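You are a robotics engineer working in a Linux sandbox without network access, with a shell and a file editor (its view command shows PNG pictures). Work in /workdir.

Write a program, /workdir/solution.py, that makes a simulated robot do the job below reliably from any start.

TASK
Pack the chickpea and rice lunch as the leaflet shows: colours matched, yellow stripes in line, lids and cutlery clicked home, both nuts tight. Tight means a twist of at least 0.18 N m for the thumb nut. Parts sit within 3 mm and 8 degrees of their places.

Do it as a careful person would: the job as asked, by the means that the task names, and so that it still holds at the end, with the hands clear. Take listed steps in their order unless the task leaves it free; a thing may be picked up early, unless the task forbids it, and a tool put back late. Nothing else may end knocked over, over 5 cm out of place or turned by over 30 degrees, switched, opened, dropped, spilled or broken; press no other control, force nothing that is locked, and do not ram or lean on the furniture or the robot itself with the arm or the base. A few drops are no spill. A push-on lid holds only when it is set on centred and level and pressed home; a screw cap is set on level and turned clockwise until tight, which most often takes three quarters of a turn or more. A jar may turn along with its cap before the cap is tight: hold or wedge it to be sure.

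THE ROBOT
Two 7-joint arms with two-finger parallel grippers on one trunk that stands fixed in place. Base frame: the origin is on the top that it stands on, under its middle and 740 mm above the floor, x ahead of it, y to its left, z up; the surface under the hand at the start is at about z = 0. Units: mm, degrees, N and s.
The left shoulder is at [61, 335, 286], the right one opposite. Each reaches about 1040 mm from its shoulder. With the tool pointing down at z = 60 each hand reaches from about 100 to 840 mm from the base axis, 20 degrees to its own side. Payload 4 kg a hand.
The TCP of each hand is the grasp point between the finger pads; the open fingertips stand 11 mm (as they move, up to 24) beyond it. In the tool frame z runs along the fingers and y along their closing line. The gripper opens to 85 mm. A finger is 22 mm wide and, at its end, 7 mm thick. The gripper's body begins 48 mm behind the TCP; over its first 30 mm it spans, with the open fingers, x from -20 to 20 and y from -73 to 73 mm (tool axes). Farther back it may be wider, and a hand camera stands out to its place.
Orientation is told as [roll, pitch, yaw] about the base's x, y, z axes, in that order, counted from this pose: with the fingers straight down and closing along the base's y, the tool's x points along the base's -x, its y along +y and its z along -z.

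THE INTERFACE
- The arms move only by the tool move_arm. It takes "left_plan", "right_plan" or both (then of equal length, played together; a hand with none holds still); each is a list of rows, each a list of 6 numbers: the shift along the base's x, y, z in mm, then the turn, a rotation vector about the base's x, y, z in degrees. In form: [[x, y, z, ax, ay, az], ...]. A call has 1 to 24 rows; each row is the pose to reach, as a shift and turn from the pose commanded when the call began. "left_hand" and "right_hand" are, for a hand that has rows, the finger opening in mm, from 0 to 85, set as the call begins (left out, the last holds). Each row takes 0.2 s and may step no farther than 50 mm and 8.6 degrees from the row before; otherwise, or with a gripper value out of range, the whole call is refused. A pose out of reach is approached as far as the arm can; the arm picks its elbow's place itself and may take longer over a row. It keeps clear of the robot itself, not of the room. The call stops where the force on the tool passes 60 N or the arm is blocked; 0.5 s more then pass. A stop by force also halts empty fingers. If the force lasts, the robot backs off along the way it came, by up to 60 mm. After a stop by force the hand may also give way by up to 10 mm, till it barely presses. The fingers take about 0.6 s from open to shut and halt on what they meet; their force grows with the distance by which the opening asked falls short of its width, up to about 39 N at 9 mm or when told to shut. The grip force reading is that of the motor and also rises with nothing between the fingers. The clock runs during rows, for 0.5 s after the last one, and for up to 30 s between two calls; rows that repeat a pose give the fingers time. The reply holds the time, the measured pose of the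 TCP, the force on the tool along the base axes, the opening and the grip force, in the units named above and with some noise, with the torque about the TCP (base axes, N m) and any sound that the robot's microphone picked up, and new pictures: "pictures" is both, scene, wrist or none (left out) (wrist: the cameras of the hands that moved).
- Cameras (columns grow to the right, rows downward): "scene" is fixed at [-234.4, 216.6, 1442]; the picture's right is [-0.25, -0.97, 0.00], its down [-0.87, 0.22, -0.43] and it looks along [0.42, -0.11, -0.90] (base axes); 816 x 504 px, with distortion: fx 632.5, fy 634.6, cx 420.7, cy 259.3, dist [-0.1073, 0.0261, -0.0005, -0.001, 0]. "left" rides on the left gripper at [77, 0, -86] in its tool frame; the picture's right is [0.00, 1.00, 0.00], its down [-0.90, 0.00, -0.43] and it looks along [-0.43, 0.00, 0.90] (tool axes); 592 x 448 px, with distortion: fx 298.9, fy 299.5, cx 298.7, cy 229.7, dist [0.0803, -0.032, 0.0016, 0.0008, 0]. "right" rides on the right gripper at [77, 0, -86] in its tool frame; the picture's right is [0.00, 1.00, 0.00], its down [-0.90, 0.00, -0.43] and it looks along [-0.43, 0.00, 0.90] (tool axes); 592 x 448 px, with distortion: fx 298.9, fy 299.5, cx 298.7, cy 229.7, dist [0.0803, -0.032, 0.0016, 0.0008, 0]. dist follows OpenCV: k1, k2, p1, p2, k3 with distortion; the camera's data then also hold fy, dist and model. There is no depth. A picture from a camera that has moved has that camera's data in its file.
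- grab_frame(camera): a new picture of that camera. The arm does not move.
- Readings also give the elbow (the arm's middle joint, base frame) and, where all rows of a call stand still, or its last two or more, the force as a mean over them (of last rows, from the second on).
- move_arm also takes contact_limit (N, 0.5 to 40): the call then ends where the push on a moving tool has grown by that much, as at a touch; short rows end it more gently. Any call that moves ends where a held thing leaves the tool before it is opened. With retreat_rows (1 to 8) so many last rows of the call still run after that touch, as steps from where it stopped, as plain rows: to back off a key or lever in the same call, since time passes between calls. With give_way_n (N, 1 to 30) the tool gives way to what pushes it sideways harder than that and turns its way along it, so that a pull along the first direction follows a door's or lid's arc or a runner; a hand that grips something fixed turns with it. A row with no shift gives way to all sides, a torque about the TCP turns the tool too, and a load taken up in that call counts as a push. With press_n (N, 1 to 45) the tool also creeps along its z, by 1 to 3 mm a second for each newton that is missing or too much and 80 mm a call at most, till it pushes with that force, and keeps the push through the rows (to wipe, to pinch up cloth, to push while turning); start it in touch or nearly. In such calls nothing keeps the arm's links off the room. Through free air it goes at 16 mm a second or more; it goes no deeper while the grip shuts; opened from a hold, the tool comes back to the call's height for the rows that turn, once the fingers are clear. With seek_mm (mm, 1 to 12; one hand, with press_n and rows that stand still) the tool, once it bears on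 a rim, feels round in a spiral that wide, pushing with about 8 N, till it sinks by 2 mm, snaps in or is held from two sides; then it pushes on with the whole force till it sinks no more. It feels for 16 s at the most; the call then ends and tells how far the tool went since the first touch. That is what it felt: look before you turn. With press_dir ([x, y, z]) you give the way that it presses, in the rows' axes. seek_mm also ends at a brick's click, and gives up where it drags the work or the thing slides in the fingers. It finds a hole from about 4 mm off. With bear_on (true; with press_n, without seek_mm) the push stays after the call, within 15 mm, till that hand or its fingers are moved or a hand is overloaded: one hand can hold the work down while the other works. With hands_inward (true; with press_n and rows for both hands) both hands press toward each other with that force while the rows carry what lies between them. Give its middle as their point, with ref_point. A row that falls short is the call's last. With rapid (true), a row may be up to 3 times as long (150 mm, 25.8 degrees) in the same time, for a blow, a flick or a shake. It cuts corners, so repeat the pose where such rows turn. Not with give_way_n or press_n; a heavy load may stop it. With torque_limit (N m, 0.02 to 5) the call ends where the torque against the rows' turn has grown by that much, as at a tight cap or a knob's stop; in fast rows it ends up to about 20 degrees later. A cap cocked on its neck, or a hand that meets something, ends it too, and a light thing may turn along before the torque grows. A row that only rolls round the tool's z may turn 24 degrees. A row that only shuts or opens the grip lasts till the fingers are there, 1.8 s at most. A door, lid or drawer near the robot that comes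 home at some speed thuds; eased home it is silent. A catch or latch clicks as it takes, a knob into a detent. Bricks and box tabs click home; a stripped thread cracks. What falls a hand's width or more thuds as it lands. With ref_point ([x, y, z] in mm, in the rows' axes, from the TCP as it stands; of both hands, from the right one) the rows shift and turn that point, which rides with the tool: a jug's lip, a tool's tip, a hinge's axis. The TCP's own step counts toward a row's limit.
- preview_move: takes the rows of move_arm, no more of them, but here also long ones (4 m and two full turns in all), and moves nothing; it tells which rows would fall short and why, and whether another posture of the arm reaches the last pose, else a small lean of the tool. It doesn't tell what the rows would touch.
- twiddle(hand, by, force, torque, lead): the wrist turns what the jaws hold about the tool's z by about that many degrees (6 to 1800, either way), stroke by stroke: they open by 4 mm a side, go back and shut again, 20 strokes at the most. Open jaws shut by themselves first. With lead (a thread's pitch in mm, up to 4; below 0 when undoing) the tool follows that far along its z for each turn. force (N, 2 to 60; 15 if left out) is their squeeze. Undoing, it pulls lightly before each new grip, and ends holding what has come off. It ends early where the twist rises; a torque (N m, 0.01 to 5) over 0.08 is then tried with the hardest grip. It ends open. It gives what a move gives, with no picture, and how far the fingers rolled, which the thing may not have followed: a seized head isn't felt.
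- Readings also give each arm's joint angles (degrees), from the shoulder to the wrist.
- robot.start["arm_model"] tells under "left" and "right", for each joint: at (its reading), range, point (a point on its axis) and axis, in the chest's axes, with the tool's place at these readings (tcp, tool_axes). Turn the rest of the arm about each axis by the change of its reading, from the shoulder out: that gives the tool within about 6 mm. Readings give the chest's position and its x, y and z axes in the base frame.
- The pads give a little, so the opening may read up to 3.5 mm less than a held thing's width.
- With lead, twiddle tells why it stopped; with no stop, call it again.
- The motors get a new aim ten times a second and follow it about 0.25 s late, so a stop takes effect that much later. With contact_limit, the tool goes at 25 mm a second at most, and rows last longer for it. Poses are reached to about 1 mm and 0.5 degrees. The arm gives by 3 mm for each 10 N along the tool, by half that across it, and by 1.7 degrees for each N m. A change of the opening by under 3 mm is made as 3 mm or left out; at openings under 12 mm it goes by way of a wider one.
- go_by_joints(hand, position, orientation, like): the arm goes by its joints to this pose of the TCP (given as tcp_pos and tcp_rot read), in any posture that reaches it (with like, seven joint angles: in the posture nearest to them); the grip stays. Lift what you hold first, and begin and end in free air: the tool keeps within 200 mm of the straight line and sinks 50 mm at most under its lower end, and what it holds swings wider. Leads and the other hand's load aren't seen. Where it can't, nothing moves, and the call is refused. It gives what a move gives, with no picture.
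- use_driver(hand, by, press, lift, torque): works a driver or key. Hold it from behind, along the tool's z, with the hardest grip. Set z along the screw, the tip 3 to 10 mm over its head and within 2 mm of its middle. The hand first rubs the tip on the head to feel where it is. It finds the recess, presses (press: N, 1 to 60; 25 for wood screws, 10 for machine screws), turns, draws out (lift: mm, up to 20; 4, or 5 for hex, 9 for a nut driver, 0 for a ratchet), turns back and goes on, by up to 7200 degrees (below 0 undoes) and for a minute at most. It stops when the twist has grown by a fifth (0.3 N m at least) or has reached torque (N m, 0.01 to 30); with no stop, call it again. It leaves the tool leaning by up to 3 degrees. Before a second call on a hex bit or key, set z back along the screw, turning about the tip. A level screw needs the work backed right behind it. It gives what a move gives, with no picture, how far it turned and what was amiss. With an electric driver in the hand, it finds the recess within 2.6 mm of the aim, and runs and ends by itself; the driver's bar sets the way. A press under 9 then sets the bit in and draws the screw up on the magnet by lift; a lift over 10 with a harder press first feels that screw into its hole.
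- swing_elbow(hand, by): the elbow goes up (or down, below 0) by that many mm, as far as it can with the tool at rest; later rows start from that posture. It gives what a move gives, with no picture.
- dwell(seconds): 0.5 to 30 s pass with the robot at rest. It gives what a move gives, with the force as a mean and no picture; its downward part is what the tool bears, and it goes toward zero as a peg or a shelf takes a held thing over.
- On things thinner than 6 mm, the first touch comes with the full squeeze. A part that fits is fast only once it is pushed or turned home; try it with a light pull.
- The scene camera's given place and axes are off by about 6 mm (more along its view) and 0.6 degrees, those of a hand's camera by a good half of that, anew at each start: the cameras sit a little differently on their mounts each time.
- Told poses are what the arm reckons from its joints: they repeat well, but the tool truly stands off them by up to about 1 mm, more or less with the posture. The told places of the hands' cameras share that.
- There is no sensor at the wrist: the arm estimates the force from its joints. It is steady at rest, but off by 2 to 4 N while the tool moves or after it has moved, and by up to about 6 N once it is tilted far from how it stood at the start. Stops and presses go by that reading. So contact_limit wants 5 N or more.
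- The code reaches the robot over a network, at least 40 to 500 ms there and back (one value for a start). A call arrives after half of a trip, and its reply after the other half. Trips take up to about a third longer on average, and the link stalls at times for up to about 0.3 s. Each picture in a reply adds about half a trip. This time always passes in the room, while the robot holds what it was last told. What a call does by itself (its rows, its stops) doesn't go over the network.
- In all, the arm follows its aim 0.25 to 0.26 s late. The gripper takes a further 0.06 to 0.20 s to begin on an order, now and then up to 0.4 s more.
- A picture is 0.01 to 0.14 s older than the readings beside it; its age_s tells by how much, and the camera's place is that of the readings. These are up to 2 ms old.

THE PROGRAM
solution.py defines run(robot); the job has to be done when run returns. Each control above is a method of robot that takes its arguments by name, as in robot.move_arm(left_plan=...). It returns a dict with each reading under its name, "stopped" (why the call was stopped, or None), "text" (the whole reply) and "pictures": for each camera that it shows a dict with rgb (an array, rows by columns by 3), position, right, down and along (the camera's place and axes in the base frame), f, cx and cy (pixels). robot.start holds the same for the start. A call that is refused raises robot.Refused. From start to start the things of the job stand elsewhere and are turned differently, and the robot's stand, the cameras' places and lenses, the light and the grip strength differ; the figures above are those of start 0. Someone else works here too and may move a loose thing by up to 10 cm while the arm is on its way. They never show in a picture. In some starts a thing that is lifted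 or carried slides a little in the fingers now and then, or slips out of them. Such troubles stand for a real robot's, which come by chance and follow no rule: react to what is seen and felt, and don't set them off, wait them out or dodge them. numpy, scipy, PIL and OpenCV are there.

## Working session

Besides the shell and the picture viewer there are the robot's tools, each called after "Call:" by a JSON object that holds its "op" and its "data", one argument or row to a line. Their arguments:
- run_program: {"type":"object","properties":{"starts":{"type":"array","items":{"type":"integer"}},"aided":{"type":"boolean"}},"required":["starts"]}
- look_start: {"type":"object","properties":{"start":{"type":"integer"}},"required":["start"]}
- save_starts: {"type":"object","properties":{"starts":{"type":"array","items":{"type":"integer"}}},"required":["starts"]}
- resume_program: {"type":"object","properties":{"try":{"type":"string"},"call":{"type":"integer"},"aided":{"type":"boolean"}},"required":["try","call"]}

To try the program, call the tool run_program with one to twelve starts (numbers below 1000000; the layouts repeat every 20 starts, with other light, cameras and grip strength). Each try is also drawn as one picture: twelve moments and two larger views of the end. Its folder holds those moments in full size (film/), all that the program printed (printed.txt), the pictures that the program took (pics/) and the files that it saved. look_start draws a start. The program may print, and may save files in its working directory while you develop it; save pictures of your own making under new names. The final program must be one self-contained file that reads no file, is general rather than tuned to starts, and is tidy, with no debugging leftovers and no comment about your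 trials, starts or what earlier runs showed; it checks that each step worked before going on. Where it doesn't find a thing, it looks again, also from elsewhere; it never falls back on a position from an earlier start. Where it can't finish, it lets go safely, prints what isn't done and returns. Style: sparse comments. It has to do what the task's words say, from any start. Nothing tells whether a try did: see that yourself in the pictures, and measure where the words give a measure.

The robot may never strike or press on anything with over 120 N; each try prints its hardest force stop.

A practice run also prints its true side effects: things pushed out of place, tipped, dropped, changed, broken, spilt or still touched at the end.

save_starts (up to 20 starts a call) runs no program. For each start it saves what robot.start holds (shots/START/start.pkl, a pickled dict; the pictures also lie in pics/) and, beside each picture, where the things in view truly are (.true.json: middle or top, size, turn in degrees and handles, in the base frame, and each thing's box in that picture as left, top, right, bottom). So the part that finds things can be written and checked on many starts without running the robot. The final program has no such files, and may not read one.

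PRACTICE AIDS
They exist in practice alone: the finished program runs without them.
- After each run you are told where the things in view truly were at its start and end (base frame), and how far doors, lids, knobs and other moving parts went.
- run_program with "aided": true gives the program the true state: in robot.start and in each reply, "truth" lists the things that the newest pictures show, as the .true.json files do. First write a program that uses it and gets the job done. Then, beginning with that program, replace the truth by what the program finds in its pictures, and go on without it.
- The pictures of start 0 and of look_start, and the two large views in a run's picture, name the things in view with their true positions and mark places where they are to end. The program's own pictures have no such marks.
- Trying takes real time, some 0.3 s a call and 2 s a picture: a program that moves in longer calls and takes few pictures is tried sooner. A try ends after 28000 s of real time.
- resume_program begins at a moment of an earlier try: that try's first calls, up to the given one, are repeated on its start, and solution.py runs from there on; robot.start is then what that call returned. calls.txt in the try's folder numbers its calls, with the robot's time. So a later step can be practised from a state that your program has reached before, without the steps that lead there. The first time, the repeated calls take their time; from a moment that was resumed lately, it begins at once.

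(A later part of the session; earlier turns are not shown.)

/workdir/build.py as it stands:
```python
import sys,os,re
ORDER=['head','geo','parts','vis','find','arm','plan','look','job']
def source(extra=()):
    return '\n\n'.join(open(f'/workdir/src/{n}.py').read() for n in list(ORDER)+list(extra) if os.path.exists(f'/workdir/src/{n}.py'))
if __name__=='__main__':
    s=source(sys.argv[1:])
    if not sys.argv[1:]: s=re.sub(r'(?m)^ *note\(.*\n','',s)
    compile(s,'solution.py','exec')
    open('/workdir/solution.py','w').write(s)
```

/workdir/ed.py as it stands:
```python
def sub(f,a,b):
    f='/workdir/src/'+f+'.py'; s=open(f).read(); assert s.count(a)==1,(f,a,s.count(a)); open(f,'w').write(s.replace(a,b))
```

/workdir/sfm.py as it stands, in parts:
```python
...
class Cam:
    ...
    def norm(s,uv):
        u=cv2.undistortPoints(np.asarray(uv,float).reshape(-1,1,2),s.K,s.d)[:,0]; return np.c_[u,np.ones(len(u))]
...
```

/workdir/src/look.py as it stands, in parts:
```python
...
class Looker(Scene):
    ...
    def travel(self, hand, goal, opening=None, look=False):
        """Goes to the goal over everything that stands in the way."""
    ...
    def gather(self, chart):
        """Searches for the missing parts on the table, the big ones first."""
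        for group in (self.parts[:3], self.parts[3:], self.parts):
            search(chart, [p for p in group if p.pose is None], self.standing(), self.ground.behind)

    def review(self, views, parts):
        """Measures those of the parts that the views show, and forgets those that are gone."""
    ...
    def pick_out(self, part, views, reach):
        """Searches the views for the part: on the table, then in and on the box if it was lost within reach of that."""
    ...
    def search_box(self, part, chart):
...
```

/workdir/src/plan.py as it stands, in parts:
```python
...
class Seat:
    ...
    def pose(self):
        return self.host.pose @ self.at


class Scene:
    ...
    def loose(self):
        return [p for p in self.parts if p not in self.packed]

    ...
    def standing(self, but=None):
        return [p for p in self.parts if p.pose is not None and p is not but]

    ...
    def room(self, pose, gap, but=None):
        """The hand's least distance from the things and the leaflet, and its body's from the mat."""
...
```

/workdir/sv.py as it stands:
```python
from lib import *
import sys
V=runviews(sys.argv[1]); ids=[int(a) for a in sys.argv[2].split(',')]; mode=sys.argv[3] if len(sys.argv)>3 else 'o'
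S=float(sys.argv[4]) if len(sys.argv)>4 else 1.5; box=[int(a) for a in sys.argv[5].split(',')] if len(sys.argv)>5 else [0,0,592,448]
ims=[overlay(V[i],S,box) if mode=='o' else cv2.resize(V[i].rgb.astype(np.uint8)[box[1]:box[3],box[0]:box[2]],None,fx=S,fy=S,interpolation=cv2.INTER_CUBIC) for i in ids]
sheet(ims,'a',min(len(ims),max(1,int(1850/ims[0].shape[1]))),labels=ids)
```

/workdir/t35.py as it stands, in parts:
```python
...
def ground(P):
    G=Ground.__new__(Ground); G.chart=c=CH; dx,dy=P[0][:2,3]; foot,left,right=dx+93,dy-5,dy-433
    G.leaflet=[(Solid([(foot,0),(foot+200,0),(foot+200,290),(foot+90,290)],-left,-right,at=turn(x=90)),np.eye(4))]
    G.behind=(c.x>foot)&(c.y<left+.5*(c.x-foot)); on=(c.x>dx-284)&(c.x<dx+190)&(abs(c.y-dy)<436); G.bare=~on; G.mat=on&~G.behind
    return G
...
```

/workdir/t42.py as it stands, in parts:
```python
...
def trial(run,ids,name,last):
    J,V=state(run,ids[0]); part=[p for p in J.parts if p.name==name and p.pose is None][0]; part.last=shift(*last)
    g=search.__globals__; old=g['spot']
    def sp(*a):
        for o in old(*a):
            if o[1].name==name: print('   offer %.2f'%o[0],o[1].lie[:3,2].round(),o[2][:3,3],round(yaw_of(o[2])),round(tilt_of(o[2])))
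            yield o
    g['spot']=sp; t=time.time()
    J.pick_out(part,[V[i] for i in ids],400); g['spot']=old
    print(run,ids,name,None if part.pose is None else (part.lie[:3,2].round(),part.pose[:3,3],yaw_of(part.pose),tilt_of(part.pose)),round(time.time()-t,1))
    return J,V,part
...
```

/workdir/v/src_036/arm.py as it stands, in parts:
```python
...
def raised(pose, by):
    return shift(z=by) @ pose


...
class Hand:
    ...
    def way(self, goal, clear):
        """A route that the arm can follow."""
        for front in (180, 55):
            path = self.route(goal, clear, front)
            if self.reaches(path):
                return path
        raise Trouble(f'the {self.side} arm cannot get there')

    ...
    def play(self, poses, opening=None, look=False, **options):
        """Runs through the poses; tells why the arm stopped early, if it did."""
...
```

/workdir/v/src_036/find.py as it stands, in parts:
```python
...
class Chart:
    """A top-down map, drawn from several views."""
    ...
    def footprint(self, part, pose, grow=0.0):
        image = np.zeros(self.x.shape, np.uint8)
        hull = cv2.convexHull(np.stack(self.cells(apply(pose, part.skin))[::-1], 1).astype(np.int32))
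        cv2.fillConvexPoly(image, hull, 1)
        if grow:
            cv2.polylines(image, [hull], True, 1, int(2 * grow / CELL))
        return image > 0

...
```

```bash
cd /workdir && python3 - <<'E'
from ed import sub
sub('look',"self.pick_out(part, views, 220)","self.pick_out(part, views, 280)")
sub('look',"""        \"\"\"Searches the views for the part: on the table, then in and on the box if it was lost within reach of that.\"\"\"
        chart = Chart(views)
        self.review(views, [p for p in self.loose() if p.pose is not None])
        self.gather(chart)
        if part.pose is None and part.last is not None and self.deep.pose is not None:
            if np.linalg.norm((part.last - self.deep.pose)[:2, 3]) < reach:
                self.search_box(part, chart)
""","""        \"\"\"Searches the views within reach of where the part was last: the table first, then the box.\"\"\"
        chart = Chart(views)
        far = part.last is not None and np.hypot(chart.x - part.last[0, 3], chart.y - part.last[1, 3]) > reach
        self.review(views, [p for p in self.loose() if p.pose is not None])
        self.gather(chart, far)
        if part.pose is None and part.last is not None and self.deep.pose is not None:
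            self.search_box(part, chart, far)
""")
sub('look',"""    def search_box(self, part, chart):
""","""    def search_box(self, part, chart, far):
""")
sub('look',"taken = ~chart.footprint(self.deep, self.deep.pose, 25)","taken = far | ~chart.footprint(self.deep, self.deep.pose, 25)")
sub('look',"    def gather(self, chart):","    def gather(self, chart, far=False):")
sub('look',"self.standing(), self.ground.behind)","self.standing(), far | self.ground.behind)")
E
python3 build.py x_log x_tip; cat > t50.py <<'E'
from t42 import *
trial('036_start7',[192,193],'nut',(463,59,184))
E
sed -i 's/for i in ids\],400)/for i in ids],280)/' t42.py
export OMP_NUM_THREADS=1 OPENBLAS_NUM_THREADS=1; python3 t50.py; python3 t42.py;  python3 sv.py 036_start7 192,193 r 1.3
```

```text
   offer 0.77 [1. 0. 0.] [456.75  74.27 116.2 ] 128 3
   offer 0.78 [1. 0. 0.] [456.71  74.26 115.96] 128 3
036_start7 [192, 193] nut (array([1., 0., 0.]), array([456.71,  74.26, 115.96]), np.float64(128.2680441356774), np.float64(2.9326211505575377)) 3.3
   offer 0.72 [0. 0. 1.] [ 287.39 -111.54    8.2 ] -3 12
   offer 1.06 [1. 0. 0.] [ 282.73 -110.36    3.17] -13 2
   offer 0.76 [ 0.  0. -1.] [ 287.65 -111.41    8.26] -1 13
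034_start119 [96, 97] orange pot (array([1., 0., 0.]), array([ 282.73, -110.36,    3.17]), np.float64(-12.735124611832932), np.float64(1.5232633157847428)) 0.8
   offer 0.72 [0. 0. 1.] [450.15  66.84 138.73] 0 3
   offer 0.77 [ 0.  0. -1.] [453.32  64.91 140.61] 0 3
034_start125 [142, 143] nut None 3.6
   offer 0.93 [ 0.  0. -1.] [303.86  63.43   6.99] 105 3
   offer 0.77 [ 0. -1.  0.] [300.    61.06   5.96] 106 7
026_start81 [37, 38, 39, 40, 41, 42, 43, 44, 45, 46, 47] white tub (array([ 0.,  0., -1.]), array([303.86,  63.43,   6.99]), np.float64(105.23935799186586), np.float64(3.4882094738625353)) 3.5
   offer 0.74 [1. 0. 0.] [446.6   77.1   72.39] 91 8
   offer 0.74 [1. 0. 0.] [446.13  77.02  78.46] 92 6
033_start5 [174, 175] orange cap (array([1., 0., 0.]), array([446.6 ,  77.1 ,  72.39]), np.float64(91.03208180796915), np.float64(7.687990588274595)) 3.9
```

View /workdir/v/a.png

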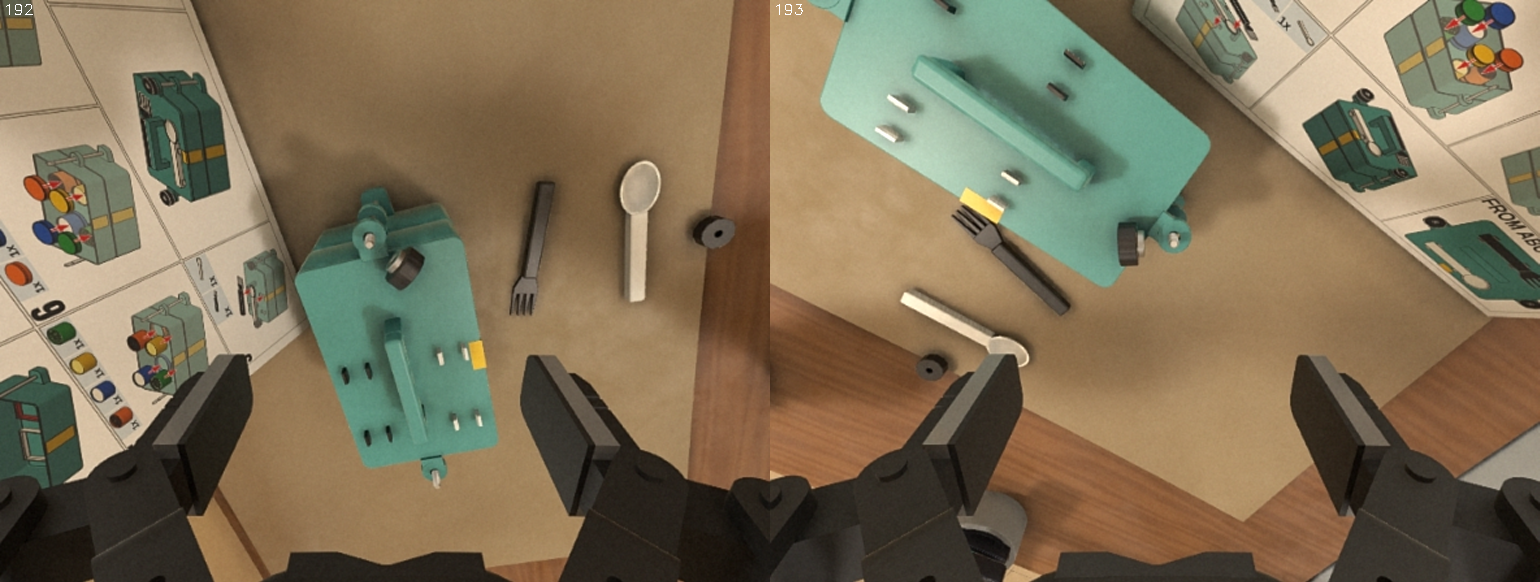

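```bash
cd /workdir && python3 - <<'E'
from ed import sub
sub('look',"""                  for p in self.packed if p.pose[2, 3] >= tier.pose[2, 3]}""","""                  for p in self.packed if p.pose[2, 3] >= tier.pose[2, 3] and p.kind != 'nut'}""")
sub('look',"twin.pose, 10)","twin.pose, 14)")
E
export OMP_NUM_THREADS=1 OPENBLAS_NUM_THREADS=1; python3 t50.py; python3 t42.py | grep -B2 125; grep -E '^#####|FLIP|located|TROUBLE|^=====|make room|put down|^met|^grip|^before' runs/036_start0/log.txt | sed -n '/DROP/,$p' | head -40 | cut -c1-130
```

```text
   offer 0.77 [1. 0. 0.] [456.75  74.27 116.2 ] 128 3
   offer 0.78 [1. 0. 0.] [456.71  74.26 115.96] 128 3
036_start7 [192, 193] nut (array([1., 0., 0.]), array([456.71,  74.26, 115.96]), np.float64(128.2680441356774), np.float64(2.9326211505575377)) 3.3
   offer 0.76 [ 0.  0. -1.] [ 287.65 -111.41    8.26] -1 13
034_start119 [96, 97] orange pot (array([1., 0., 0.]), array([ 282.73, -110.36,    3.17]), np.float64(-12.735124611832932), np.float64(1.5232633157847428)) 0.8
034_start125 [142, 143] nut None 2.7
##### DROP yellow pot [512.5 48.6 176.0 y15.6 t25.0]
TROUBLE dropped on purpose
located yellow pot (0.00 0.00 1.00) [448.6 118.9 77.7 y-0.2 t0.8]
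===== blue pot 0.97 right [0.0 0.0 34.9 y150.0 t0.0] 0.00 True
before [-0.3 0.1 -0.0 y-0.1 t0.0] 0.59 False 0.36
grip blue pot 37.20 38.50 [0.1, -1.2, -1.1]
===== orange pot 1.26 right [0.0 0.0 34.9 y-15.0 t0.0] 0.00 True
before [0.1 0.0 -0.0 y-0.2 t0.0] 0.65 False 0.50
grip orange pot 37.60 38.70 [0.0, -0.1, -0.9]
===== yellow pot 3.30 right [2.8 -2.8 34.6 y135.0 t10.0] 0.00 True
met [452.6 116.2 114.2 y133.3 t10.3] [452.6 116.9 129.8 y133.5 t10.3] [0.7, -0.5, 1.2] 
TROUBLE the fingers met something at the yellow pot
located yellow pot (0.00 0.00 1.00) [449.4 118.6 78.0 y0.9 t0.4]
===== yellow pot 2.97 left [2.8 -2.8 34.6 y135.0 t10.0] 0.00 True
met [449.8 118.5 114.3 y45.8 t0.4] [449.6 118.0 132.1 y45.6 t0.5] [0.9, 1.4, 0.7] 
TROUBLE the fingers met something at the yellow pot
located yellow pot (0.00 0.00 1.00) [449.4 118.3 78.7 y-0.8 t0.5]
===== yellow pot 2.39 right [0.0 0.0 34.9 y-135.0 t0.0] 0.00 True
met [452.4 116.2 113.4 y-48.7 t10.2] [452.2 116.0 129.5 y-48.8 t10.2] [0.6, -0.2, 1.9] 
TROUBLE the fingers met something at the yellow pot
located yellow pot (0.00 0.00 1.00) [449.3 118.6 78.3 y-0.3 t0.6]
===== yellow pot 2.50 left [0.0 0.0 34.9 y-135.0 t0.0] 0.00 True
met [449.6 118.9 114.0 y130.1 t0.4] [449.6 119.5 132.3 y130.3 t0.6] [-1.5, 0.2, 0.9] 
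TROUBLE the fingers met something at the yellow pot
located yellow pot (0.00 0.00 1.00) [449.4 118.7 77.7 y1.9 t0.4]
===== yellow pot 4.53 left [2.8 -2.8 34.6 y135.0 t10.0] 0.00 True
met [452.4 116.0 113.2 y136.5 t10.1] [453.2 116.1 130.3 y136.4 t9.9] [0.1, -0.9, 1.2] 
TROUBLE the fingers met something at the yellow pot
located yellow pot (0.00 0.00 1.00) [447.7 120.4 74.2 y2.2 t1.5]
===== green pot 5.01 right [-8.0 0.0 31.8 y-0.0 t30.0] 0.00 False
FLIP green pot (1.00 0.00 0.00)
before [-2.7 0.2 0.0 y-0.2 t0.0] 0.46 False 0.68
grip green pot 37.60 38.10 [-0.7, -1.4, -0.5]
put down green pot [285.2 65.5 32.4 y-59.9 t54.9]
===== yellow pot 6.28 right [5.5 -5.5 33.6 y-45.0 t20.0] 0.00 True
met [452.1 116.6 113.9 y136.8 t10.0] [451.8 116.6 129.5 y136.8 t10.1] [-0.4, -0.9, 0.6] 
TROUBLE the fingers met something at the yellow pot
located yellow pot (0.00 0.00 1.00) [448.9 119.1 77.3 y-1.6 t0.2]
===== yellow pot 2.44 left [0.0 0.0 34.9 y-135.0 t0.0] 0.00 True
before [-0.7 0.3 -0.0 y-0.1 t0.0] 0.61 False 0.79
```

```bash
cd /workdir && grep -c '^met' runs/02[89]_*/log.txt runs/03[0-4]_*/log.txt 2>/dev/null | grep -v ':0' ; python3 - <<'E'
from ed import sub
sub('job',"""        self.travel(hand, raised(pose, 60), width + 14)
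        hand.way(""","""        opening = width + (14 if self.room(pose, width + 14, part) > 3 else 9)
        self.travel(hand, raised(pose, 60), opening)
        hand.way(""")
sub('job',"hand.play([hand.aim] * 2, min(width + 14, 85))","hand.play([hand.aim] * 2, opening)")
E
python3 build.py x_log x_tip; for s in 0 2 5; do grep -B3 -A1 'slipped' runs/036_start$s/log.txt | cut -c1-170 | head -24; done
```

```text
runs/031_start115/log.txt:1
runs/031_start117/log.txt:1
held (-1.15 -0.10 0.29)
put down red tub [555.1 261.4 93.4 y-89.9 t40.1]
  call 222 move_arm stopped in row 13 (left hand): the held thing left the tool; the commanded pose is now the measured one ['heard: thud']
TROUBLE the red tub slipped out of the fingers
  view 56 call 225 left [554.3 250.6 269.9 y100.2 t0.3] (-0.11 0.08 -0.05) [14, 28, 8, 77, -4, 76, 74]
--
held (-0.21 -0.05 0.04)
put down red lid [296.1 115.8 93.4 y-29.9 t60.0]
  call 530 move_arm stopped in row 4 (right hand): the held thing left the tool; the commanded pose is now the measured one []
TROUBLE the red lid slipped out of the fingers
  view 127 call 533 right [279.8 125.0 269.9 y174.6 t0.2] (0.06 0.00 -0.05) [92, 34, 51, 77, -26, 81, -48]
held (-0.51 -0.02 0.12)
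put down yellow cap [365.2 7.4 35.9 y-59.7 t54.8]
  call 162 move_arm stopped in row 11 (right hand): the held thing left the tool; the commanded pose is now the measured one ['heard: thud']
trouble the yellow cap slipped out of the fingers
  view 44 call 168 right [387.7 4.7 270.0 y156.3 t0.2] (-0.26 -0.10 0.00) [65, 25, 29, 84, -13, 74, -58]
--
held (-1.80 -0.28 -0.67)
put down white tub [310.5 508.1 39.0 y119.0 t55.1]
  call 250 move_arm stopped in row 10 (left hand): the held thing left the tool; the commanded pose is now the measured one []
TROUBLE the white tub slipped out of the fingers
  view 62 call 252 left [233.7 529.1 270.3 y158.2 t0.1] (-0.28 0.04 0.15) [-62, -3, -12, 117, -1, 66, 72]
  view 152 call 588 left [224.6 -88.4 30.5 y-1.7 t0.0] (0.24 -0.34 0.30) [42, 50, -42, 104, 47, 45, 73]
held (-0.46 0.36 0.30)
  call 592 move_arm stopped in row 12 (left hand): the held thing left the tool; the commanded pose is now the measured one ['heard: thud']
TROUBLE the blue cap slipped out of the fingers
  view 153 call 594 left [280.3 -56.7 270.3 y49.1 t0.2] (-0.10 0.21 0.15) [56, 21, -5, 88, 2, 72, 69]
--
  view 165 call 633 left [240.9 -304.5 30.4 y43.9 t11.8] (-0.24 -0.18 3.05) [60, 63, -22, 60, 10, 56, 61]
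held (-0.64 0.25 2.93)
  call 636 move_arm stopped in row 10 (left hand): the held thing left the tool; the commanded pose is now the measured one []
TROUBLE the orange cap slipped out of the fingers
  view 166 call 638 left [355.5 -192.6 269.6 y49.1 t0.2] (0.04 -0.13 -0.20) [53, 44, -18, 50, 12, 88, 64]
--
held (0.35 0.30 0.27)
put down green cap [555.3 370.9 35.2 y90.0 t55.1]
  call 852 move_arm stopped in row 8 (left hand): the held thing left the tool; the commanded pose is now the measured one ['heard: thud']
TROUBLE the green cap slipped out of the fingers
  view 222 call 855 left [554.9 349.8 269.7 y111.7 t0.2] (-0.10 0.16 -0.15) [5, 27, 12, 78, -6, 76, 76]
```

```bash
cd /workdir && mkdir -p v/src_037 && cp src/*.py v/src_037/
```

```text
(no output)
```

Call:
{"op": "run_program", "data": {
  "starts": [2,3,5,7,8,10,11,12]
}}

```text
start 2: the program ran to its end; ended at 3213 s after 1423 calls; force stops 0; side effects: none; picture: runs/037_start2/film.png
truly, at the start (base frame, mm): deep lunch tier middle [473.0, 160.0, 70.0], turned -90.0 degrees; rice tub middle [342.0, 559.0, 29.0], turned -124.0 degrees; chickpea tub middle [195.0, 458.0, 29.0], turned 15.0 degrees; shallow lunch tier middle [499.0, 439.0, 28.0], turned -99.0 degrees; cilantro pot middle [359.0, -62.0, 21.0], turned 23.0 degrees; lemon pot middle [367.0, 141.0, 21.0], turned 82.0 degrees; yogurt pot middle [278.0, -135.0, 21.0], turned 153.0 degrees; chili pot middle [275.0, -293.0, 18.0], turned 86.0 degrees; lunch box cover middle [475.0, -140.0, 24.0], turned -90.0 degrees; rice tub lid middle [187.0, 354.0, 12.0], turned 90.0 degrees; chickpea tub lid middle [242.0, 268.0, 12.0], turned -106.0 degrees; green pot cap middle [178.0, -198.0, 10.0], turned -149.0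 degrees; yellow pot cap middle [337.0, -249.0, 12.0], turned -25.0 degrees; blue pot cap middle [198.0, -275.0, 10.0], turned 153.0 degrees; orange pot cap middle [264.0, -11.0, 12.0], turned 9.0 degrees; lunch spoon middle [220.0, 183.0, 12.0], turned -168.0 degrees
truly, at the end (base frame, mm): deep lunch tier middle [474.0, 161.0, 70.0], turned -91.0 degrees; shallow lunch tier middle [475.0, 161.0, 90.0], turned -91.0 degrees; lunch box cover middle [475.0, 161.0, 130.0], turned -91.0 degrees; lunch spoon middle [439.0, 162.0, 123.0], turned -91.0 degrees; lunch fork middle [511.0, 162.0, 123.0], turned -91.0 degrees; thumb nut middle [475.0, 267.0, 127.0], turned 34.0 degrees; thumb nut middle [473.0, 55.0, 127.0], turned 112.0 degrees; brown carton left wall middle [115.0, -807.0, 9.0], turned to 2.0 degrees (shut 90.0, open 0.0); brown carton left bottom flap middle [25.0, -807.0, 9.0], turned to 0.0 degrees (shut 90.0, open 0.0); address label middle [220.0, -592.0, 75.0], turned -90.0 degrees; brown carton front bottom flap middle [21.0, -843.0, 2.0], turned to 0.0 degrees (shut 90.0, open 0.0); brown carton left top flap middle [205.0, -807.0, 9.0], turned to 0.0 degrees (shut 90.0, open 0.0); chickpea carton middle [48.0, -643.0, 21.0], turned 0.0 degrees; brown carton front top flap middle [209.0, -843.0, 2.0], turned to 0.0 degrees (shut 90.0, open 0.0); label feeder middle [246.0, -593.0, 38.0], turned -90.0 degrees; brown carton back wall middle [115.0, -1012.0, 12.0], turned to 178.0 degrees (shut 90.0, open 0.0)
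truly, parts that move: brown carton left wall turns from 90 (shut) to 0 (open) degrees: 2 at the start, 2 to 2 on the way, 2 at the end; brown carton left bottom flap turns from 90 (shut) to 0 (open) degrees: 0 at the start, 0 to 0 on the way, 0 at the end; brown carton front bottom flap turns from 90 (shut) to 0 (open) degrees: 0 at the start, 0 to 0 on the way, 0 at the end; brown carton left top flap turns from 90 (shut) to 0 (open) degrees: 0 at the start, 0 to 0 on the way, 0 at the end; brown carton front top flap turns from 90 (shut) to 0 (open) degrees: 0 at the start, 0 to 0 on the way, 0 at the end; brown carton back wall turns from 90 (shut) to 0 (open) degrees: 178 at the start, 178 to 178 on the way, 178 at the end
The lunch is packed.

start 3: the program ran to its end; ended at 855 s after 505 calls; force stops 0; side effects: none; picture: runs/037_start3/film.png
truly, at the start (base frame, mm): deep lunch tier middle [473.0, 160.0, 70.0], turned -90.0 degrees; rice tub middle [277.0, 572.0, 29.0], turned -121.0 degrees; chickpea tub middle [181.0, 373.0, 28.0], turned 54.0 degrees; shallow lunch tier middle [556.0, 509.0, 28.0], turned 171.0 degrees; cilantro pot middle [226.0, -156.0, 21.0], turned -174.0 degrees; lemon pot middle [383.0, 187.0, 21.0], turned 0.0 degrees; yogurt pot middle [344.0, -267.0, 21.0], turned -176.0 degrees; chili pot middle [182.0, 175.0, 19.0], turned -3.0 degrees; lunch box cover middle [475.0, -140.0, 24.0], turned -90.0 degrees; rice tub lid middle [305.0, 285.0, 12.0], turned -92.0 degrees; chickpea tub lid middle [305.0, 373.0, 12.0], turned -92.0 degrees; green pot cap middle [249.0, 29.0, 12.0], turned -173.0 degrees; yellow pot cap middle [184.0, -272.0, 9.0], turned -82.0 degrees; blue pot cap middle [318.0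, -81.0, 12.0], turned 118.0 degrees; orange pot cap middle [187.0, -80.0, 11.0], turned 74.0 degrees; lunch spoon middle [259.0, 163.0, 12.0], turned 90.0 degrees
truly, at the end (base frame, mm): deep lunch tier middle [473.0, 160.0, 70.0], turned -90.0 degrees; rice tub middle [445.0, 148.0, 44.0], turned 85.0 degrees; chickpea tub middle [181.0, 373.0, 28.0], turned 54.0 degrees; shallow lunch tier middle [556.0, 509.0, 28.0], turned 171.0 degrees; cilantro pot middle [226.0, -156.0, 21.0], turned -174.0 degrees; lemon pot middle [455.0, 375.0, 21.0], turned 124.0 degrees; yogurt pot middle [344.0, -267.0, 21.0], turned -176.0 degrees; chili pot middle [182.0, 175.0, 19.0], turned -3.0 degrees; lunch box cover middle [475.0, -140.0, 24.0], turned -90.0 degrees; rice tub lid middle [305.0, 285.0, 12.0], turned -92.0 degrees; chickpea tub lid middle [305.0, 373.0, 12.0], turned -92.0 degrees; green pot cap middle [249.0, 29.0, 12.0], turned -173.0 degrees; yellow pot cap middle [184.0, -272.0, 9.0], turned -82.0 degrees; blue pot cap middle [341.0, -48.0, 12.0], turned 28.0 degrees; orange pot cap middle [187.0, -80.0, 11.0], turned 74.0 degrees; lunch spoon middle [259.0, 163.0, 12.0], turned 90.0 degrees
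Giving up: the white tub could not be packed.
Not done: the shallow is not packed; the cover is not packed; the white lid is not packed; the red lid is not packed; the white tub is not packed; the

start 5: the program ran to its end; ended at 1916 s after 942 calls; force stops 0; side effects: none; picture: runs/037_start5/film.png
truly, at the start (base frame, mm): deep lunch tier middle [473.0, 160.0, 70.0], turned -90.0 degrees; rice tub middle [238.0, 605.0, 28.0], turned 106.0 degrees; chickpea tub middle [267.0, 495.0, 29.0], turned 57.0 degrees; shallow lunch tier middle [500.0, 428.0, 28.0], turned -178.0 degrees; cilantro pot middle [404.0, -17.0, 21.0], turned 102.0 degrees; lemon pot middle [262.0, 159.0, 21.0], turned -7.0 degrees; yogurt pot middle [178.0, -240.0, 19.0], turned 178.0 degrees; chili pot middle [177.0, 221.0, 19.0], turned -137.0 degrees; lunch box cover middle [451.0, -195.0, 24.0], turned -81.0 degrees; rice tub lid middle [305.0, 285.0, 12.0], turned -92.0 degrees; chickpea tub lid middle [305.0, 373.0, 12.0], turned -92.0 degrees; green pot cap middle [308.0, -58.0, 12.0], turned 168.0 degrees; yellow pot cap middle [331.0, -287.0, 10.0], turned -8.0 degrees; blue pot cap middle [225.0, -87.0, 12.0], turned 31.0 degrees; orange pot cap middle [243.0, -302.0, 6.0], turned -166.0 degrees; lunch spoon middle [186.0, 21.0, 11.0], turned -38.0 degrees
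truly, at the end (base frame, mm): deep lunch tier middle [473.0, 161.0, 70.0], turned -90.0 degrees; shallow lunch tier middle [474.0, 161.0, 90.0], turned -90.0 degrees; lunch box cover middle [474.0, 161.0, 130.0], turned -90.0 degrees; lunch spoon middle [438.0, 162.0, 123.0], turned -90.0 degrees; lunch fork middle [510.0, 161.0, 123.0], turned -90.0 degrees; thumb nut middle [474.0, 267.0, 127.0], turned 153.0 degrees; thumb nut middle [473.0, 55.0, 127.0], turned 78.0 degrees; leaflet middle [-150.0, 877.0, 363.0], turned -179.0 degrees; brown carton left wall middle [115.0, -807.0, 9.0], turned to 2.0 degrees (shut 90.0, open 0.0); brown carton left bottom flap middle [25.0, -807.0, 9.0], turned to 0.0 degrees (shut 90.0, open 0.0); address label middle [220.0, -592.0, 75.0], turned -90.0 degrees; brown carton front bottom flap middle [21.0, -843.0, 2.0], turned to 0.0 degrees (shut 90.0, open 0.0); brown carton left top flap middle [205.0, -807.0, 9.0], turned to 0.0 degrees (shut 90.0, open 0.0); chickpea carton middle [48.0, -643.0, 21.0], turned 0.0 degrees; brown carton front top flap middle [209.0, -843.0, 2.0], turned to 0.0 degrees (shut 90.0, open 0.0); label feeder middle [246.0, -593.0, 38.0], turned -90.0 degrees
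truly, parts that move: brown carton left wall turns from 90 (shut) to 0 (open) degrees: 2 at the start, 2 to 2 on the way, 2 at the end; brown carton left bottom flap turns from 90 (shut) to 0 (open) degrees: 0 at the start, 0 to 0 on the way, 0 at the end; brown carton front bottom flap turns from 90 (shut) to 0 (open) degrees: 0 at the start, 0 to 0 on the way, 0 at the end; brown carton left top flap turns from 90 (shut) to 0 (open) degrees: 0 at the start, 0 to 0 on the way, 0 at the end; brown carton front top flap turns from 90 (shut) to 0 (open) degrees: 0 at the start, 0 to 0 on the way, 0 at the end
The lunch is packed.

start 7: the program ran to its end; ended at 2589 s after 1385 calls; force stops 0; side effects: none; picture: runs/037_start7/film.png
truly, at the start (base frame, mm): deep lunch tier middle [473.0, 160.0, 70.0], turned -90.0 degrees; rice tub middle [281.0, 596.0, 29.0], turned -89.0 degrees; chickpea tub middle [311.0, 430.0, 29.0], turned 175.0 degrees; shallow lunch tier middle [533.0, 461.0, 28.0], turned -67.0 degrees; cilantro pot middle [335.0, -120.0, 21.0], turned -15.0 degrees; lemon pot middle [403.0, -302.0, 15.0], turned 153.0 degrees; yogurt pot middle [335.0, -266.0, 21.0], turned 3.0 degrees; chili pot middle [201.0, 74.0, 21.0], turned 148.0 degrees; lunch box cover middle [475.0, -140.0, 24.0], turned -90.0 degrees; rice tub lid middle [345.0, 316.0, 12.0], turned -102.0 degrees; chickpea tub lid middle [179.0, 392.0, 11.0], turned 100.0 degrees; green pot cap middle [311.0, -21.0, 12.0], turned -149.0 degrees; yellow pot cap middle [197.0, -250.0, 12.0], turned -104.0 degrees; blue pot cap middle [174.0, -59.0, 9.0], turned 52.0 degrees; orange pot cap middle [278.0, -184.0, 12.0], turned 75.0 degrees; lunch spoon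 middle [255.0, 141.0, 12.0], turned -90.0 degrees
truly, at the end (base frame, mm): deep lunch tier middle [473.0, 161.0, 70.0], turned -91.0 degrees; shallow lunch tier middle [474.0, 161.0, 90.0], turned -91.0 degrees; lunch box cover middle [473.0, 161.0, 130.0], turned -91.0 degrees; lunch spoon middle [437.0, 163.0, 123.0], turned -91.0 degrees; lunch fork middle [509.0, 161.0, 123.0], turned -91.0 degrees; thumb nut middle [475.0, 267.0, 127.0], turned -100.0 degrees; thumb nut middle [472.0, 55.0, 127.0], turned -152.0 degrees; leaflet middle [-170.0, 877.0, 363.0], turned 180.0 degrees; brown carton left wall middle [115.0, -807.0, 9.0], turned to 2.0 degrees (shut 90.0, open 0.0); brown carton left bottom flap middle [25.0, -807.0, 9.0], turned to 0.0 degrees (shut 90.0, open 0.0); address label middle [220.0, -592.0, 75.0], turned -90.0 degrees; brown carton front bottom flap middle [21.0, -843.0, 2.0], turned to 0.0 degrees (shut 90.0, open 0.0); brown carton left top flap middle [205.0, -807.0, 9.0], turned to 0.0 degrees (shut 90.0, open 0.0); chickpea carton middle [48.0, -643.0, 21.0], turned 0.0 degrees; brown carton front top flap middle [209.0, -843.0, 2.0], turned to 0.0 degrees (shut 90.0, open 0.0); label feeder middle [246.0, -593.0, 38.0], turned -90.0 degrees
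truly, parts that move: brown carton left wall turns from 90 (shut) to 0 (open) degrees: 2 at the start, 2 to 2 on the way, 2 at the end; brown carton left bottom flap turns from 90 (shut) to 0 (open) degrees: 0 at the start, 0 to 0 on the way, 0 at the end; brown carton front bottom flap turns from 90 (shut) to 0 (open) degrees: 0 at the start, 0 to 0 on the way, 0 at the end; brown carton left top flap turns from 90 (shut) to 0 (open) degrees: 0 at the start, 0 to 0 on the way, 0 at the end; brown carton front top flap turns from 90 (shut) to 0 (open) degrees: 0 at the start, 0 to 0 on the way, 0 at the end
The lunch is packed.

start 8: the program ran to its end; ended at 1451 s after 645 calls; force stops 0; side effects: none; picture: runs/037_start8/film.png
truly, at the start (base frame, mm): deep lunch tier middle [475.0, 191.0, 70.0], turned -90.0 degrees; chickpea tub middle [334.0, 471.0, 29.0], turned -35.0 degrees; shallow lunch tier middle [515.0, 526.0, 28.0], turned -100.0 degrees; cilantro pot middle [352.0, -137.0, 21.0], turned 4.0 degrees; lemon pot middle [419.0, 28.0, 21.0], turned -150.0 degrees; yogurt pot middle [361.0, -202.0, 21.0], turned 138.0 degrees; chili pot middle [219.0, -298.0, 15.0], turned -124.0 degrees; lunch box cover middle [480.0, -174.0, 24.0], turned -97.0 degrees; rice tub lid middle [179.0, 201.0, 10.0], turned 7.0 degrees; chickpea tub lid middle [181.0, 447.0, 11.0], turned -84.0 degrees; green pot cap middle [193.0, -2.0, 12.0], turned 12.0 degrees; yellow pot cap middle [194.0, 99.0, 12.0], turned -120.0 degrees; blue pot cap middle [348.0, -25.0, 12.0], turned -62.0 degrees; orange pot cap middle [261.0, -3.0, 12.0], turned -9.0 degrees; lunch spoon middle [257.0, 172.0, 12.0], turned -90.0 degrees; lunch fork middle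 [357.0, 140.0, 12.0], turned -72.0 degrees
truly, at the end (base frame, mm): deep lunch tier middle [476.0, 191.0, 70.0], turned -90.0 degrees; shallow lunch tier middle [476.0, 191.0, 90.0], turned -90.0 degrees; cilantro pot middle [352.0, -137.0, 21.0], turned 4.0 degrees; lemon pot middle [456.0, 0.0, 21.0], turned -168.0 degrees; yogurt pot middle [509.0, 259.0, 94.0], turned -104.0 degrees; chili pot middle [219.0, -298.0, 15.0], turned -124.0 degrees; lunch box cover middle [480.0, -174.0, 24.0], turned -97.0 degrees; green pot cap middle [193.0, -2.0, 12.0], turned 12.0 degrees; yellow pot cap middle [194.0, 99.0, 12.0], turned -120.0 degrees; blue pot cap middle [348.0, -25.0, 12.0], turned -62.0 degrees; orange pot cap middle [261.0, -3.0, 12.0], turned -9.0 degrees; lunch spoon middle [257.0, 172.0, 12.0], turned -90.0 degrees; lunch fork middle [357.0, 140.0, 12.0], turned -72.0 degrees; thumb nut middle [624.0, 320.0, 14.0], turned -82.0 degrees; thumb nut middle [390.0, 321.0, 14.0], turned 90.0 degrees; brown carton left wall middle [115.0, -807.0, 9.0], turned to 2.0 degrees (shut 90.0, open 0.0)
truly, parts that move: brown carton left wall turns from 90 (shut) to 0 (open) degrees: 2 at the start, 2 to 2 on the way, 2 at the end
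Giving up: the orange pot could not be packed.
Not done: the cover is not packed; the orange cap is not packed; the blue cap is not packed; the yellow cap is not packed; the green cap is not packed

start 10: the program ran to its end; ended at 2215 s after 1008 calls; force stops 0; side effects: none; picture: runs/037_start10/film.png
truly, at the start (base frame, mm): deep lunch tier middle [472.0, 160.0, 70.0], turned 89.0 degrees; rice tub middle [253.0, 676.0, 27.0], turned 117.0 degrees; chickpea tub middle [200.0, 470.0, 29.0], turned -113.0 degrees; shallow lunch tier middle [544.0, 392.0, 28.0], turned 19.0 degrees; cilantro pot middle [177.0, 79.0, 19.0], turned 30.0 degrees; lemon pot middle [336.0, 40.0, 21.0], turned -74.0 degrees; yogurt pot middle [342.0, -235.0, 20.0], turned -136.0 degrees; chili pot middle [262.0, -254.0, 15.0], turned -107.0 degrees; lunch box cover middle [475.0, -90.0, 24.0], turned -90.0 degrees; rice tub lid middle [305.0, 335.0, 12.0], turned -92.0 degrees; chickpea tub lid middle [350.0, 433.0, 12.0], turned -179.0 degrees; green pot cap middle [344.0, -104.0, 12.0], turned -83.0 degrees; yellow pot cap middle [187.0, -191.0, 11.0], turned 132.0 degrees; blue pot cap middle [382.0, -22.0, 12.0], turned 180.0 degrees; orange pot cap middle [225.0, -100.0, 12.0], turned -179.0 degrees; lunch spoon middle [221.0, 196.0, 12.0], turned 35.0 degrees
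truly, at the end (base frame, mm): deep lunch tier middle [472.0, 160.0, 70.0], turned 89.0 degrees; shallow lunch tier middle [473.0, 161.0, 90.0], turned 89.0 degrees; cilantro pot middle [474.0, 371.0, 25.0], turned -60.0 degrees; lemon pot middle [500.0, 206.0, 87.0], turned 50.0 degrees; yogurt pot middle [446.0, 116.0, 87.0], turned -57.0 degrees; lunch box cover middle [475.0, -90.0, 24.0], turned -90.0 degrees; green pot cap middle [504.0, 160.0, 78.0], turned -73.0 degrees; yellow pot cap middle [187.0, -191.0, 11.0], turned 132.0 degrees; blue pot cap middle [279.0, 36.0, 12.0], turned -63.0 degrees; orange pot cap middle [448.0, 207.0, 100.0], turned -32.0 degrees; lunch spoon middle [221.0, 196.0, 12.0], turned 35.0 degrees; lunch fork middle [315.0, 191.0, 12.0], turned -90.0 degrees; thumb nut middle [181.0, 314.0, 8.0], turned 117.0 degrees; thumb nut middle [181.0, -31.0, 10.0], turned -66.0 degrees; leaflet middle [-150.0, 923.0, 363.0], turned 180.0 degrees; brown carton left wall middle [115.0, -757.0, 9.0], turned to 2.0 degrees (shut 90.0, open 0.0)
truly, parts that move: brown carton left wall turns from 90 (shut) to 0 (open) degrees: 2 at the start, 2 to 2 on the way, 2 at the end
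Giving up: the blue cap could not be packed.
Not done: the cover is not packed; the blue cap is not packed; the yellow cap is not packed; the green cap is not packed; the spoon is not packed; the

start 11: the program ran to its end; ended at 1913 s after 921 calls; force stops 0; side effects: none; picture: runs/037_start11/film.png
truly, at the start (base frame, mm): deep lunch tier middle [423.0, 110.0, 70.0], turned -90.0 degrees; rice tub middle [201.0, 534.0, 29.0], turned -22.0 degrees; chickpea tub middle [255.0, 410.0, 29.0], turned -88.0 degrees; shallow lunch tier middle [444.0, 365.0, 28.0], turned 98.0 degrees; cilantro pot middle [235.0, -309.0, 21.0], turned 8.0 degrees; lemon pot middle [247.0, -206.0, 21.0], turned 122.0 degrees; yogurt pot middle [313.0, -246.0, 21.0], turned -30.0 degrees; chili pot middle [129.0, 46.0, 19.0], turned 96.0 degrees; lunch box cover middle [425.0, -190.0, 24.0], turned -90.0 degrees; rice tub lid middle [294.0, 229.0, 12.0], turned 75.0 degrees; chickpea tub lid middle [255.0, 323.0, 12.0], turned -92.0 degrees; green pot cap middle [143.0, -302.0, 12.0], turned 1.0 degrees; yellow pot cap middle [177.0, -216.0, 12.0], turned 111.0 degrees; blue pot cap middle [275.0, 137.0, 12.0], turned 110.0 degrees; orange pot cap middle [137.0, -132.0, 11.0], turned -14.0 degrees; lunch spoon middle [133.0, 196.0, 10.0], turned -102.0 degrees
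truly, at the end (base frame, mm): deep lunch tier middle [424.0, 110.0, 70.0], turned -90.0 degrees; shallow lunch tier middle [424.0, 110.0, 90.0], turned -90.0 degrees; lunch box cover middle [423.0, 110.0, 130.0], turned -90.0 degrees; lunch spoon middle [387.0, 111.0, 123.0], turned -90.0 degrees; lunch fork middle [459.0, 110.0, 123.0], turned -90.0 degrees; thumb nut middle [423.0, 4.0, 127.0], turned -111.0 degrees; thumb nut middle [424.0, 216.0, 127.0], turned 143.0 degrees; leaflet middle [-200.0, 823.0, 363.0], turned 180.0 degrees; address label middle [170.0, -642.0, 75.0], turned -90.0 degrees; brown carton left wall middle [65.0, -857.0, 9.0], turned to 2.0 degrees (shut 90.0, open 0.0); brown carton left top flap middle [155.0, -857.0, 9.0], turned to 0.0 degrees (shut 90.0, open 0.0); chickpea carton middle [-2.0, -692.0, 21.0], turned 0.0 degrees; label feeder middle [196.0, -643.0, 38.0], turned -90.0 degrees; brown carton middle [65.0, -893.0, 2.0], turned -90.0 degrees; brown carton left bottom flap middle [-25.0, -857.0, 9.0], turned to 0.0 degrees (shut 90.0, open 0.0); brown carton front top flap middle [159.0, -893.0, 2.0], turned to 0.0 degrees (shut 90.0, open 0.0)
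truly, parts that move: brown carton left wall turns from 90 (shut) to 0 (open) degrees: 2 at the start, 2 to 2 on the way, 2 at the end; brown carton left top flap turns from 90 (shut) to 0 (open) degrees: 0 at the start, 0 to 0 on the way, 0 at the end; brown carton left bottom flap turns from 90 (shut) to 0 (open) degrees: 0 at the start, 0 to 0 on the way, 0 at the end; brown carton front top flap turns from 90 (shut) to 0 (open) degrees: 0 at the start, 0 to 0 on the way, 0 at the end
The lunch is packed.

start 12: the program ran to its end; ended at 2093 s after 1086 calls; force stops 0; side effects: none; picture: runs/037_start12/film.png
truly, at the start (base frame, mm): deep lunch tier middle [473.0, 160.0, 70.0], turned -90.0 degrees; rice tub middle [253.0, 623.0, 27.0], turned 75.0 degrees; chickpea tub middle [172.0, 220.0, 27.0], turned 8.0 degrees; shallow lunch tier middle [521.0, 399.0, 28.0], turned 3.0 degrees; cilantro pot middle [384.0, -171.0, 21.0], turned 178.0 degrees; lemon pot middle [363.0, -229.0, 21.0], turned -60.0 degrees; yogurt pot middle [297.0, -296.0, 18.0], turned 81.0 degrees; chili pot middle [373.0, 71.0, 21.0], turned 7.0 degrees; lunch box cover middle [481.0, -178.0, 24.0], turned 89.0 degrees; rice tub lid middle [278.0, 499.0, 12.0], turned -88.0 degrees; chickpea tub lid middle [266.0, 392.0, 12.0], turned -4.0 degrees; green pot cap middle [198.0, 15.0, 12.0], turned -59.0 degrees; yellow pot cap middle [188.0, -298.0, 9.0], turned -16.0 degrees; blue pot cap middle [205.0, -73.0, 12.0], turned -142.0 degrees; orange pot cap middle [176.0, -164.0, 9.0], turned -51.0 degrees; lunch spoon middle [211.0, 100.0, 12.0], turned 5.0 degrees
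truly, at the end (base frame, mm): deep lunch tier middle [473.0, 161.0, 70.0], turned -90.0 degrees; shallow lunch tier middle [474.0, 161.0, 90.0], turned -90.0 degrees; lunch box cover middle [474.0, 161.0, 130.0], turned -90.0 degrees; lunch spoon middle [438.0, 162.0, 123.0], turned -90.0 degrees; lunch fork middle [510.0, 161.0, 123.0], turned -90.0 degrees; thumb nut middle [473.0, 267.0, 127.0], turned -160.0 degrees; thumb nut middle [473.0, 55.0, 127.0], turned -26.0 degrees; leaflet middle [-165.0, 878.0, 363.0], turned -180.0 degrees; brown carton left wall middle [115.0, -807.0, 9.0], turned to 2.0 degrees (shut 90.0, open 0.0); brown carton left bottom flap middle [25.0, -807.0, 9.0], turned to 0.0 degrees (shut 90.0, open 0.0); address label middle [220.0, -592.0, 75.0], turned -90.0 degrees; brown carton front bottom flap middle [21.0, -843.0, 2.0], turned to 0.0 degrees (shut 90.0, open 0.0); brown carton left top flap middle [205.0, -807.0, 9.0], turned to 0.0 degrees (shut 90.0, open 0.0); chickpea carton middle [48.0, -643.0, 21.0], turned 0.0 degrees; brown carton front top flap middle [209.0, -843.0, 2.0], turned to 0.0 degrees (shut 90.0, open 0.0); label feeder middle [246.0, -593.0, 38.0], turned -90.0 degrees
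truly, parts that move: brown carton left wall turns from 90 (shut) to 0 (open) degrees: 2 at the start, 2 to 2 on the way, 2 at the end; brown carton left bottom flap turns from 90 (shut) to 0 (open) degrees: 0 at the start, 0 to 0 on the way, 0 at the end; brown carton front bottom flap turns from 90 (shut) to 0 (open) degrees: 0 at the start, 0 to 0 on the way, 0 at the end; brown carton left top flap turns from 90 (shut) to 0 (open) degrees: 0 at the start, 0 to 0 on the way, 0 at the end; brown carton front top flap turns from 90 (shut) to 0 (open) degrees: 0 at the start, 0 to 0 on the way, 0 at the end
The lunch is packed.
```

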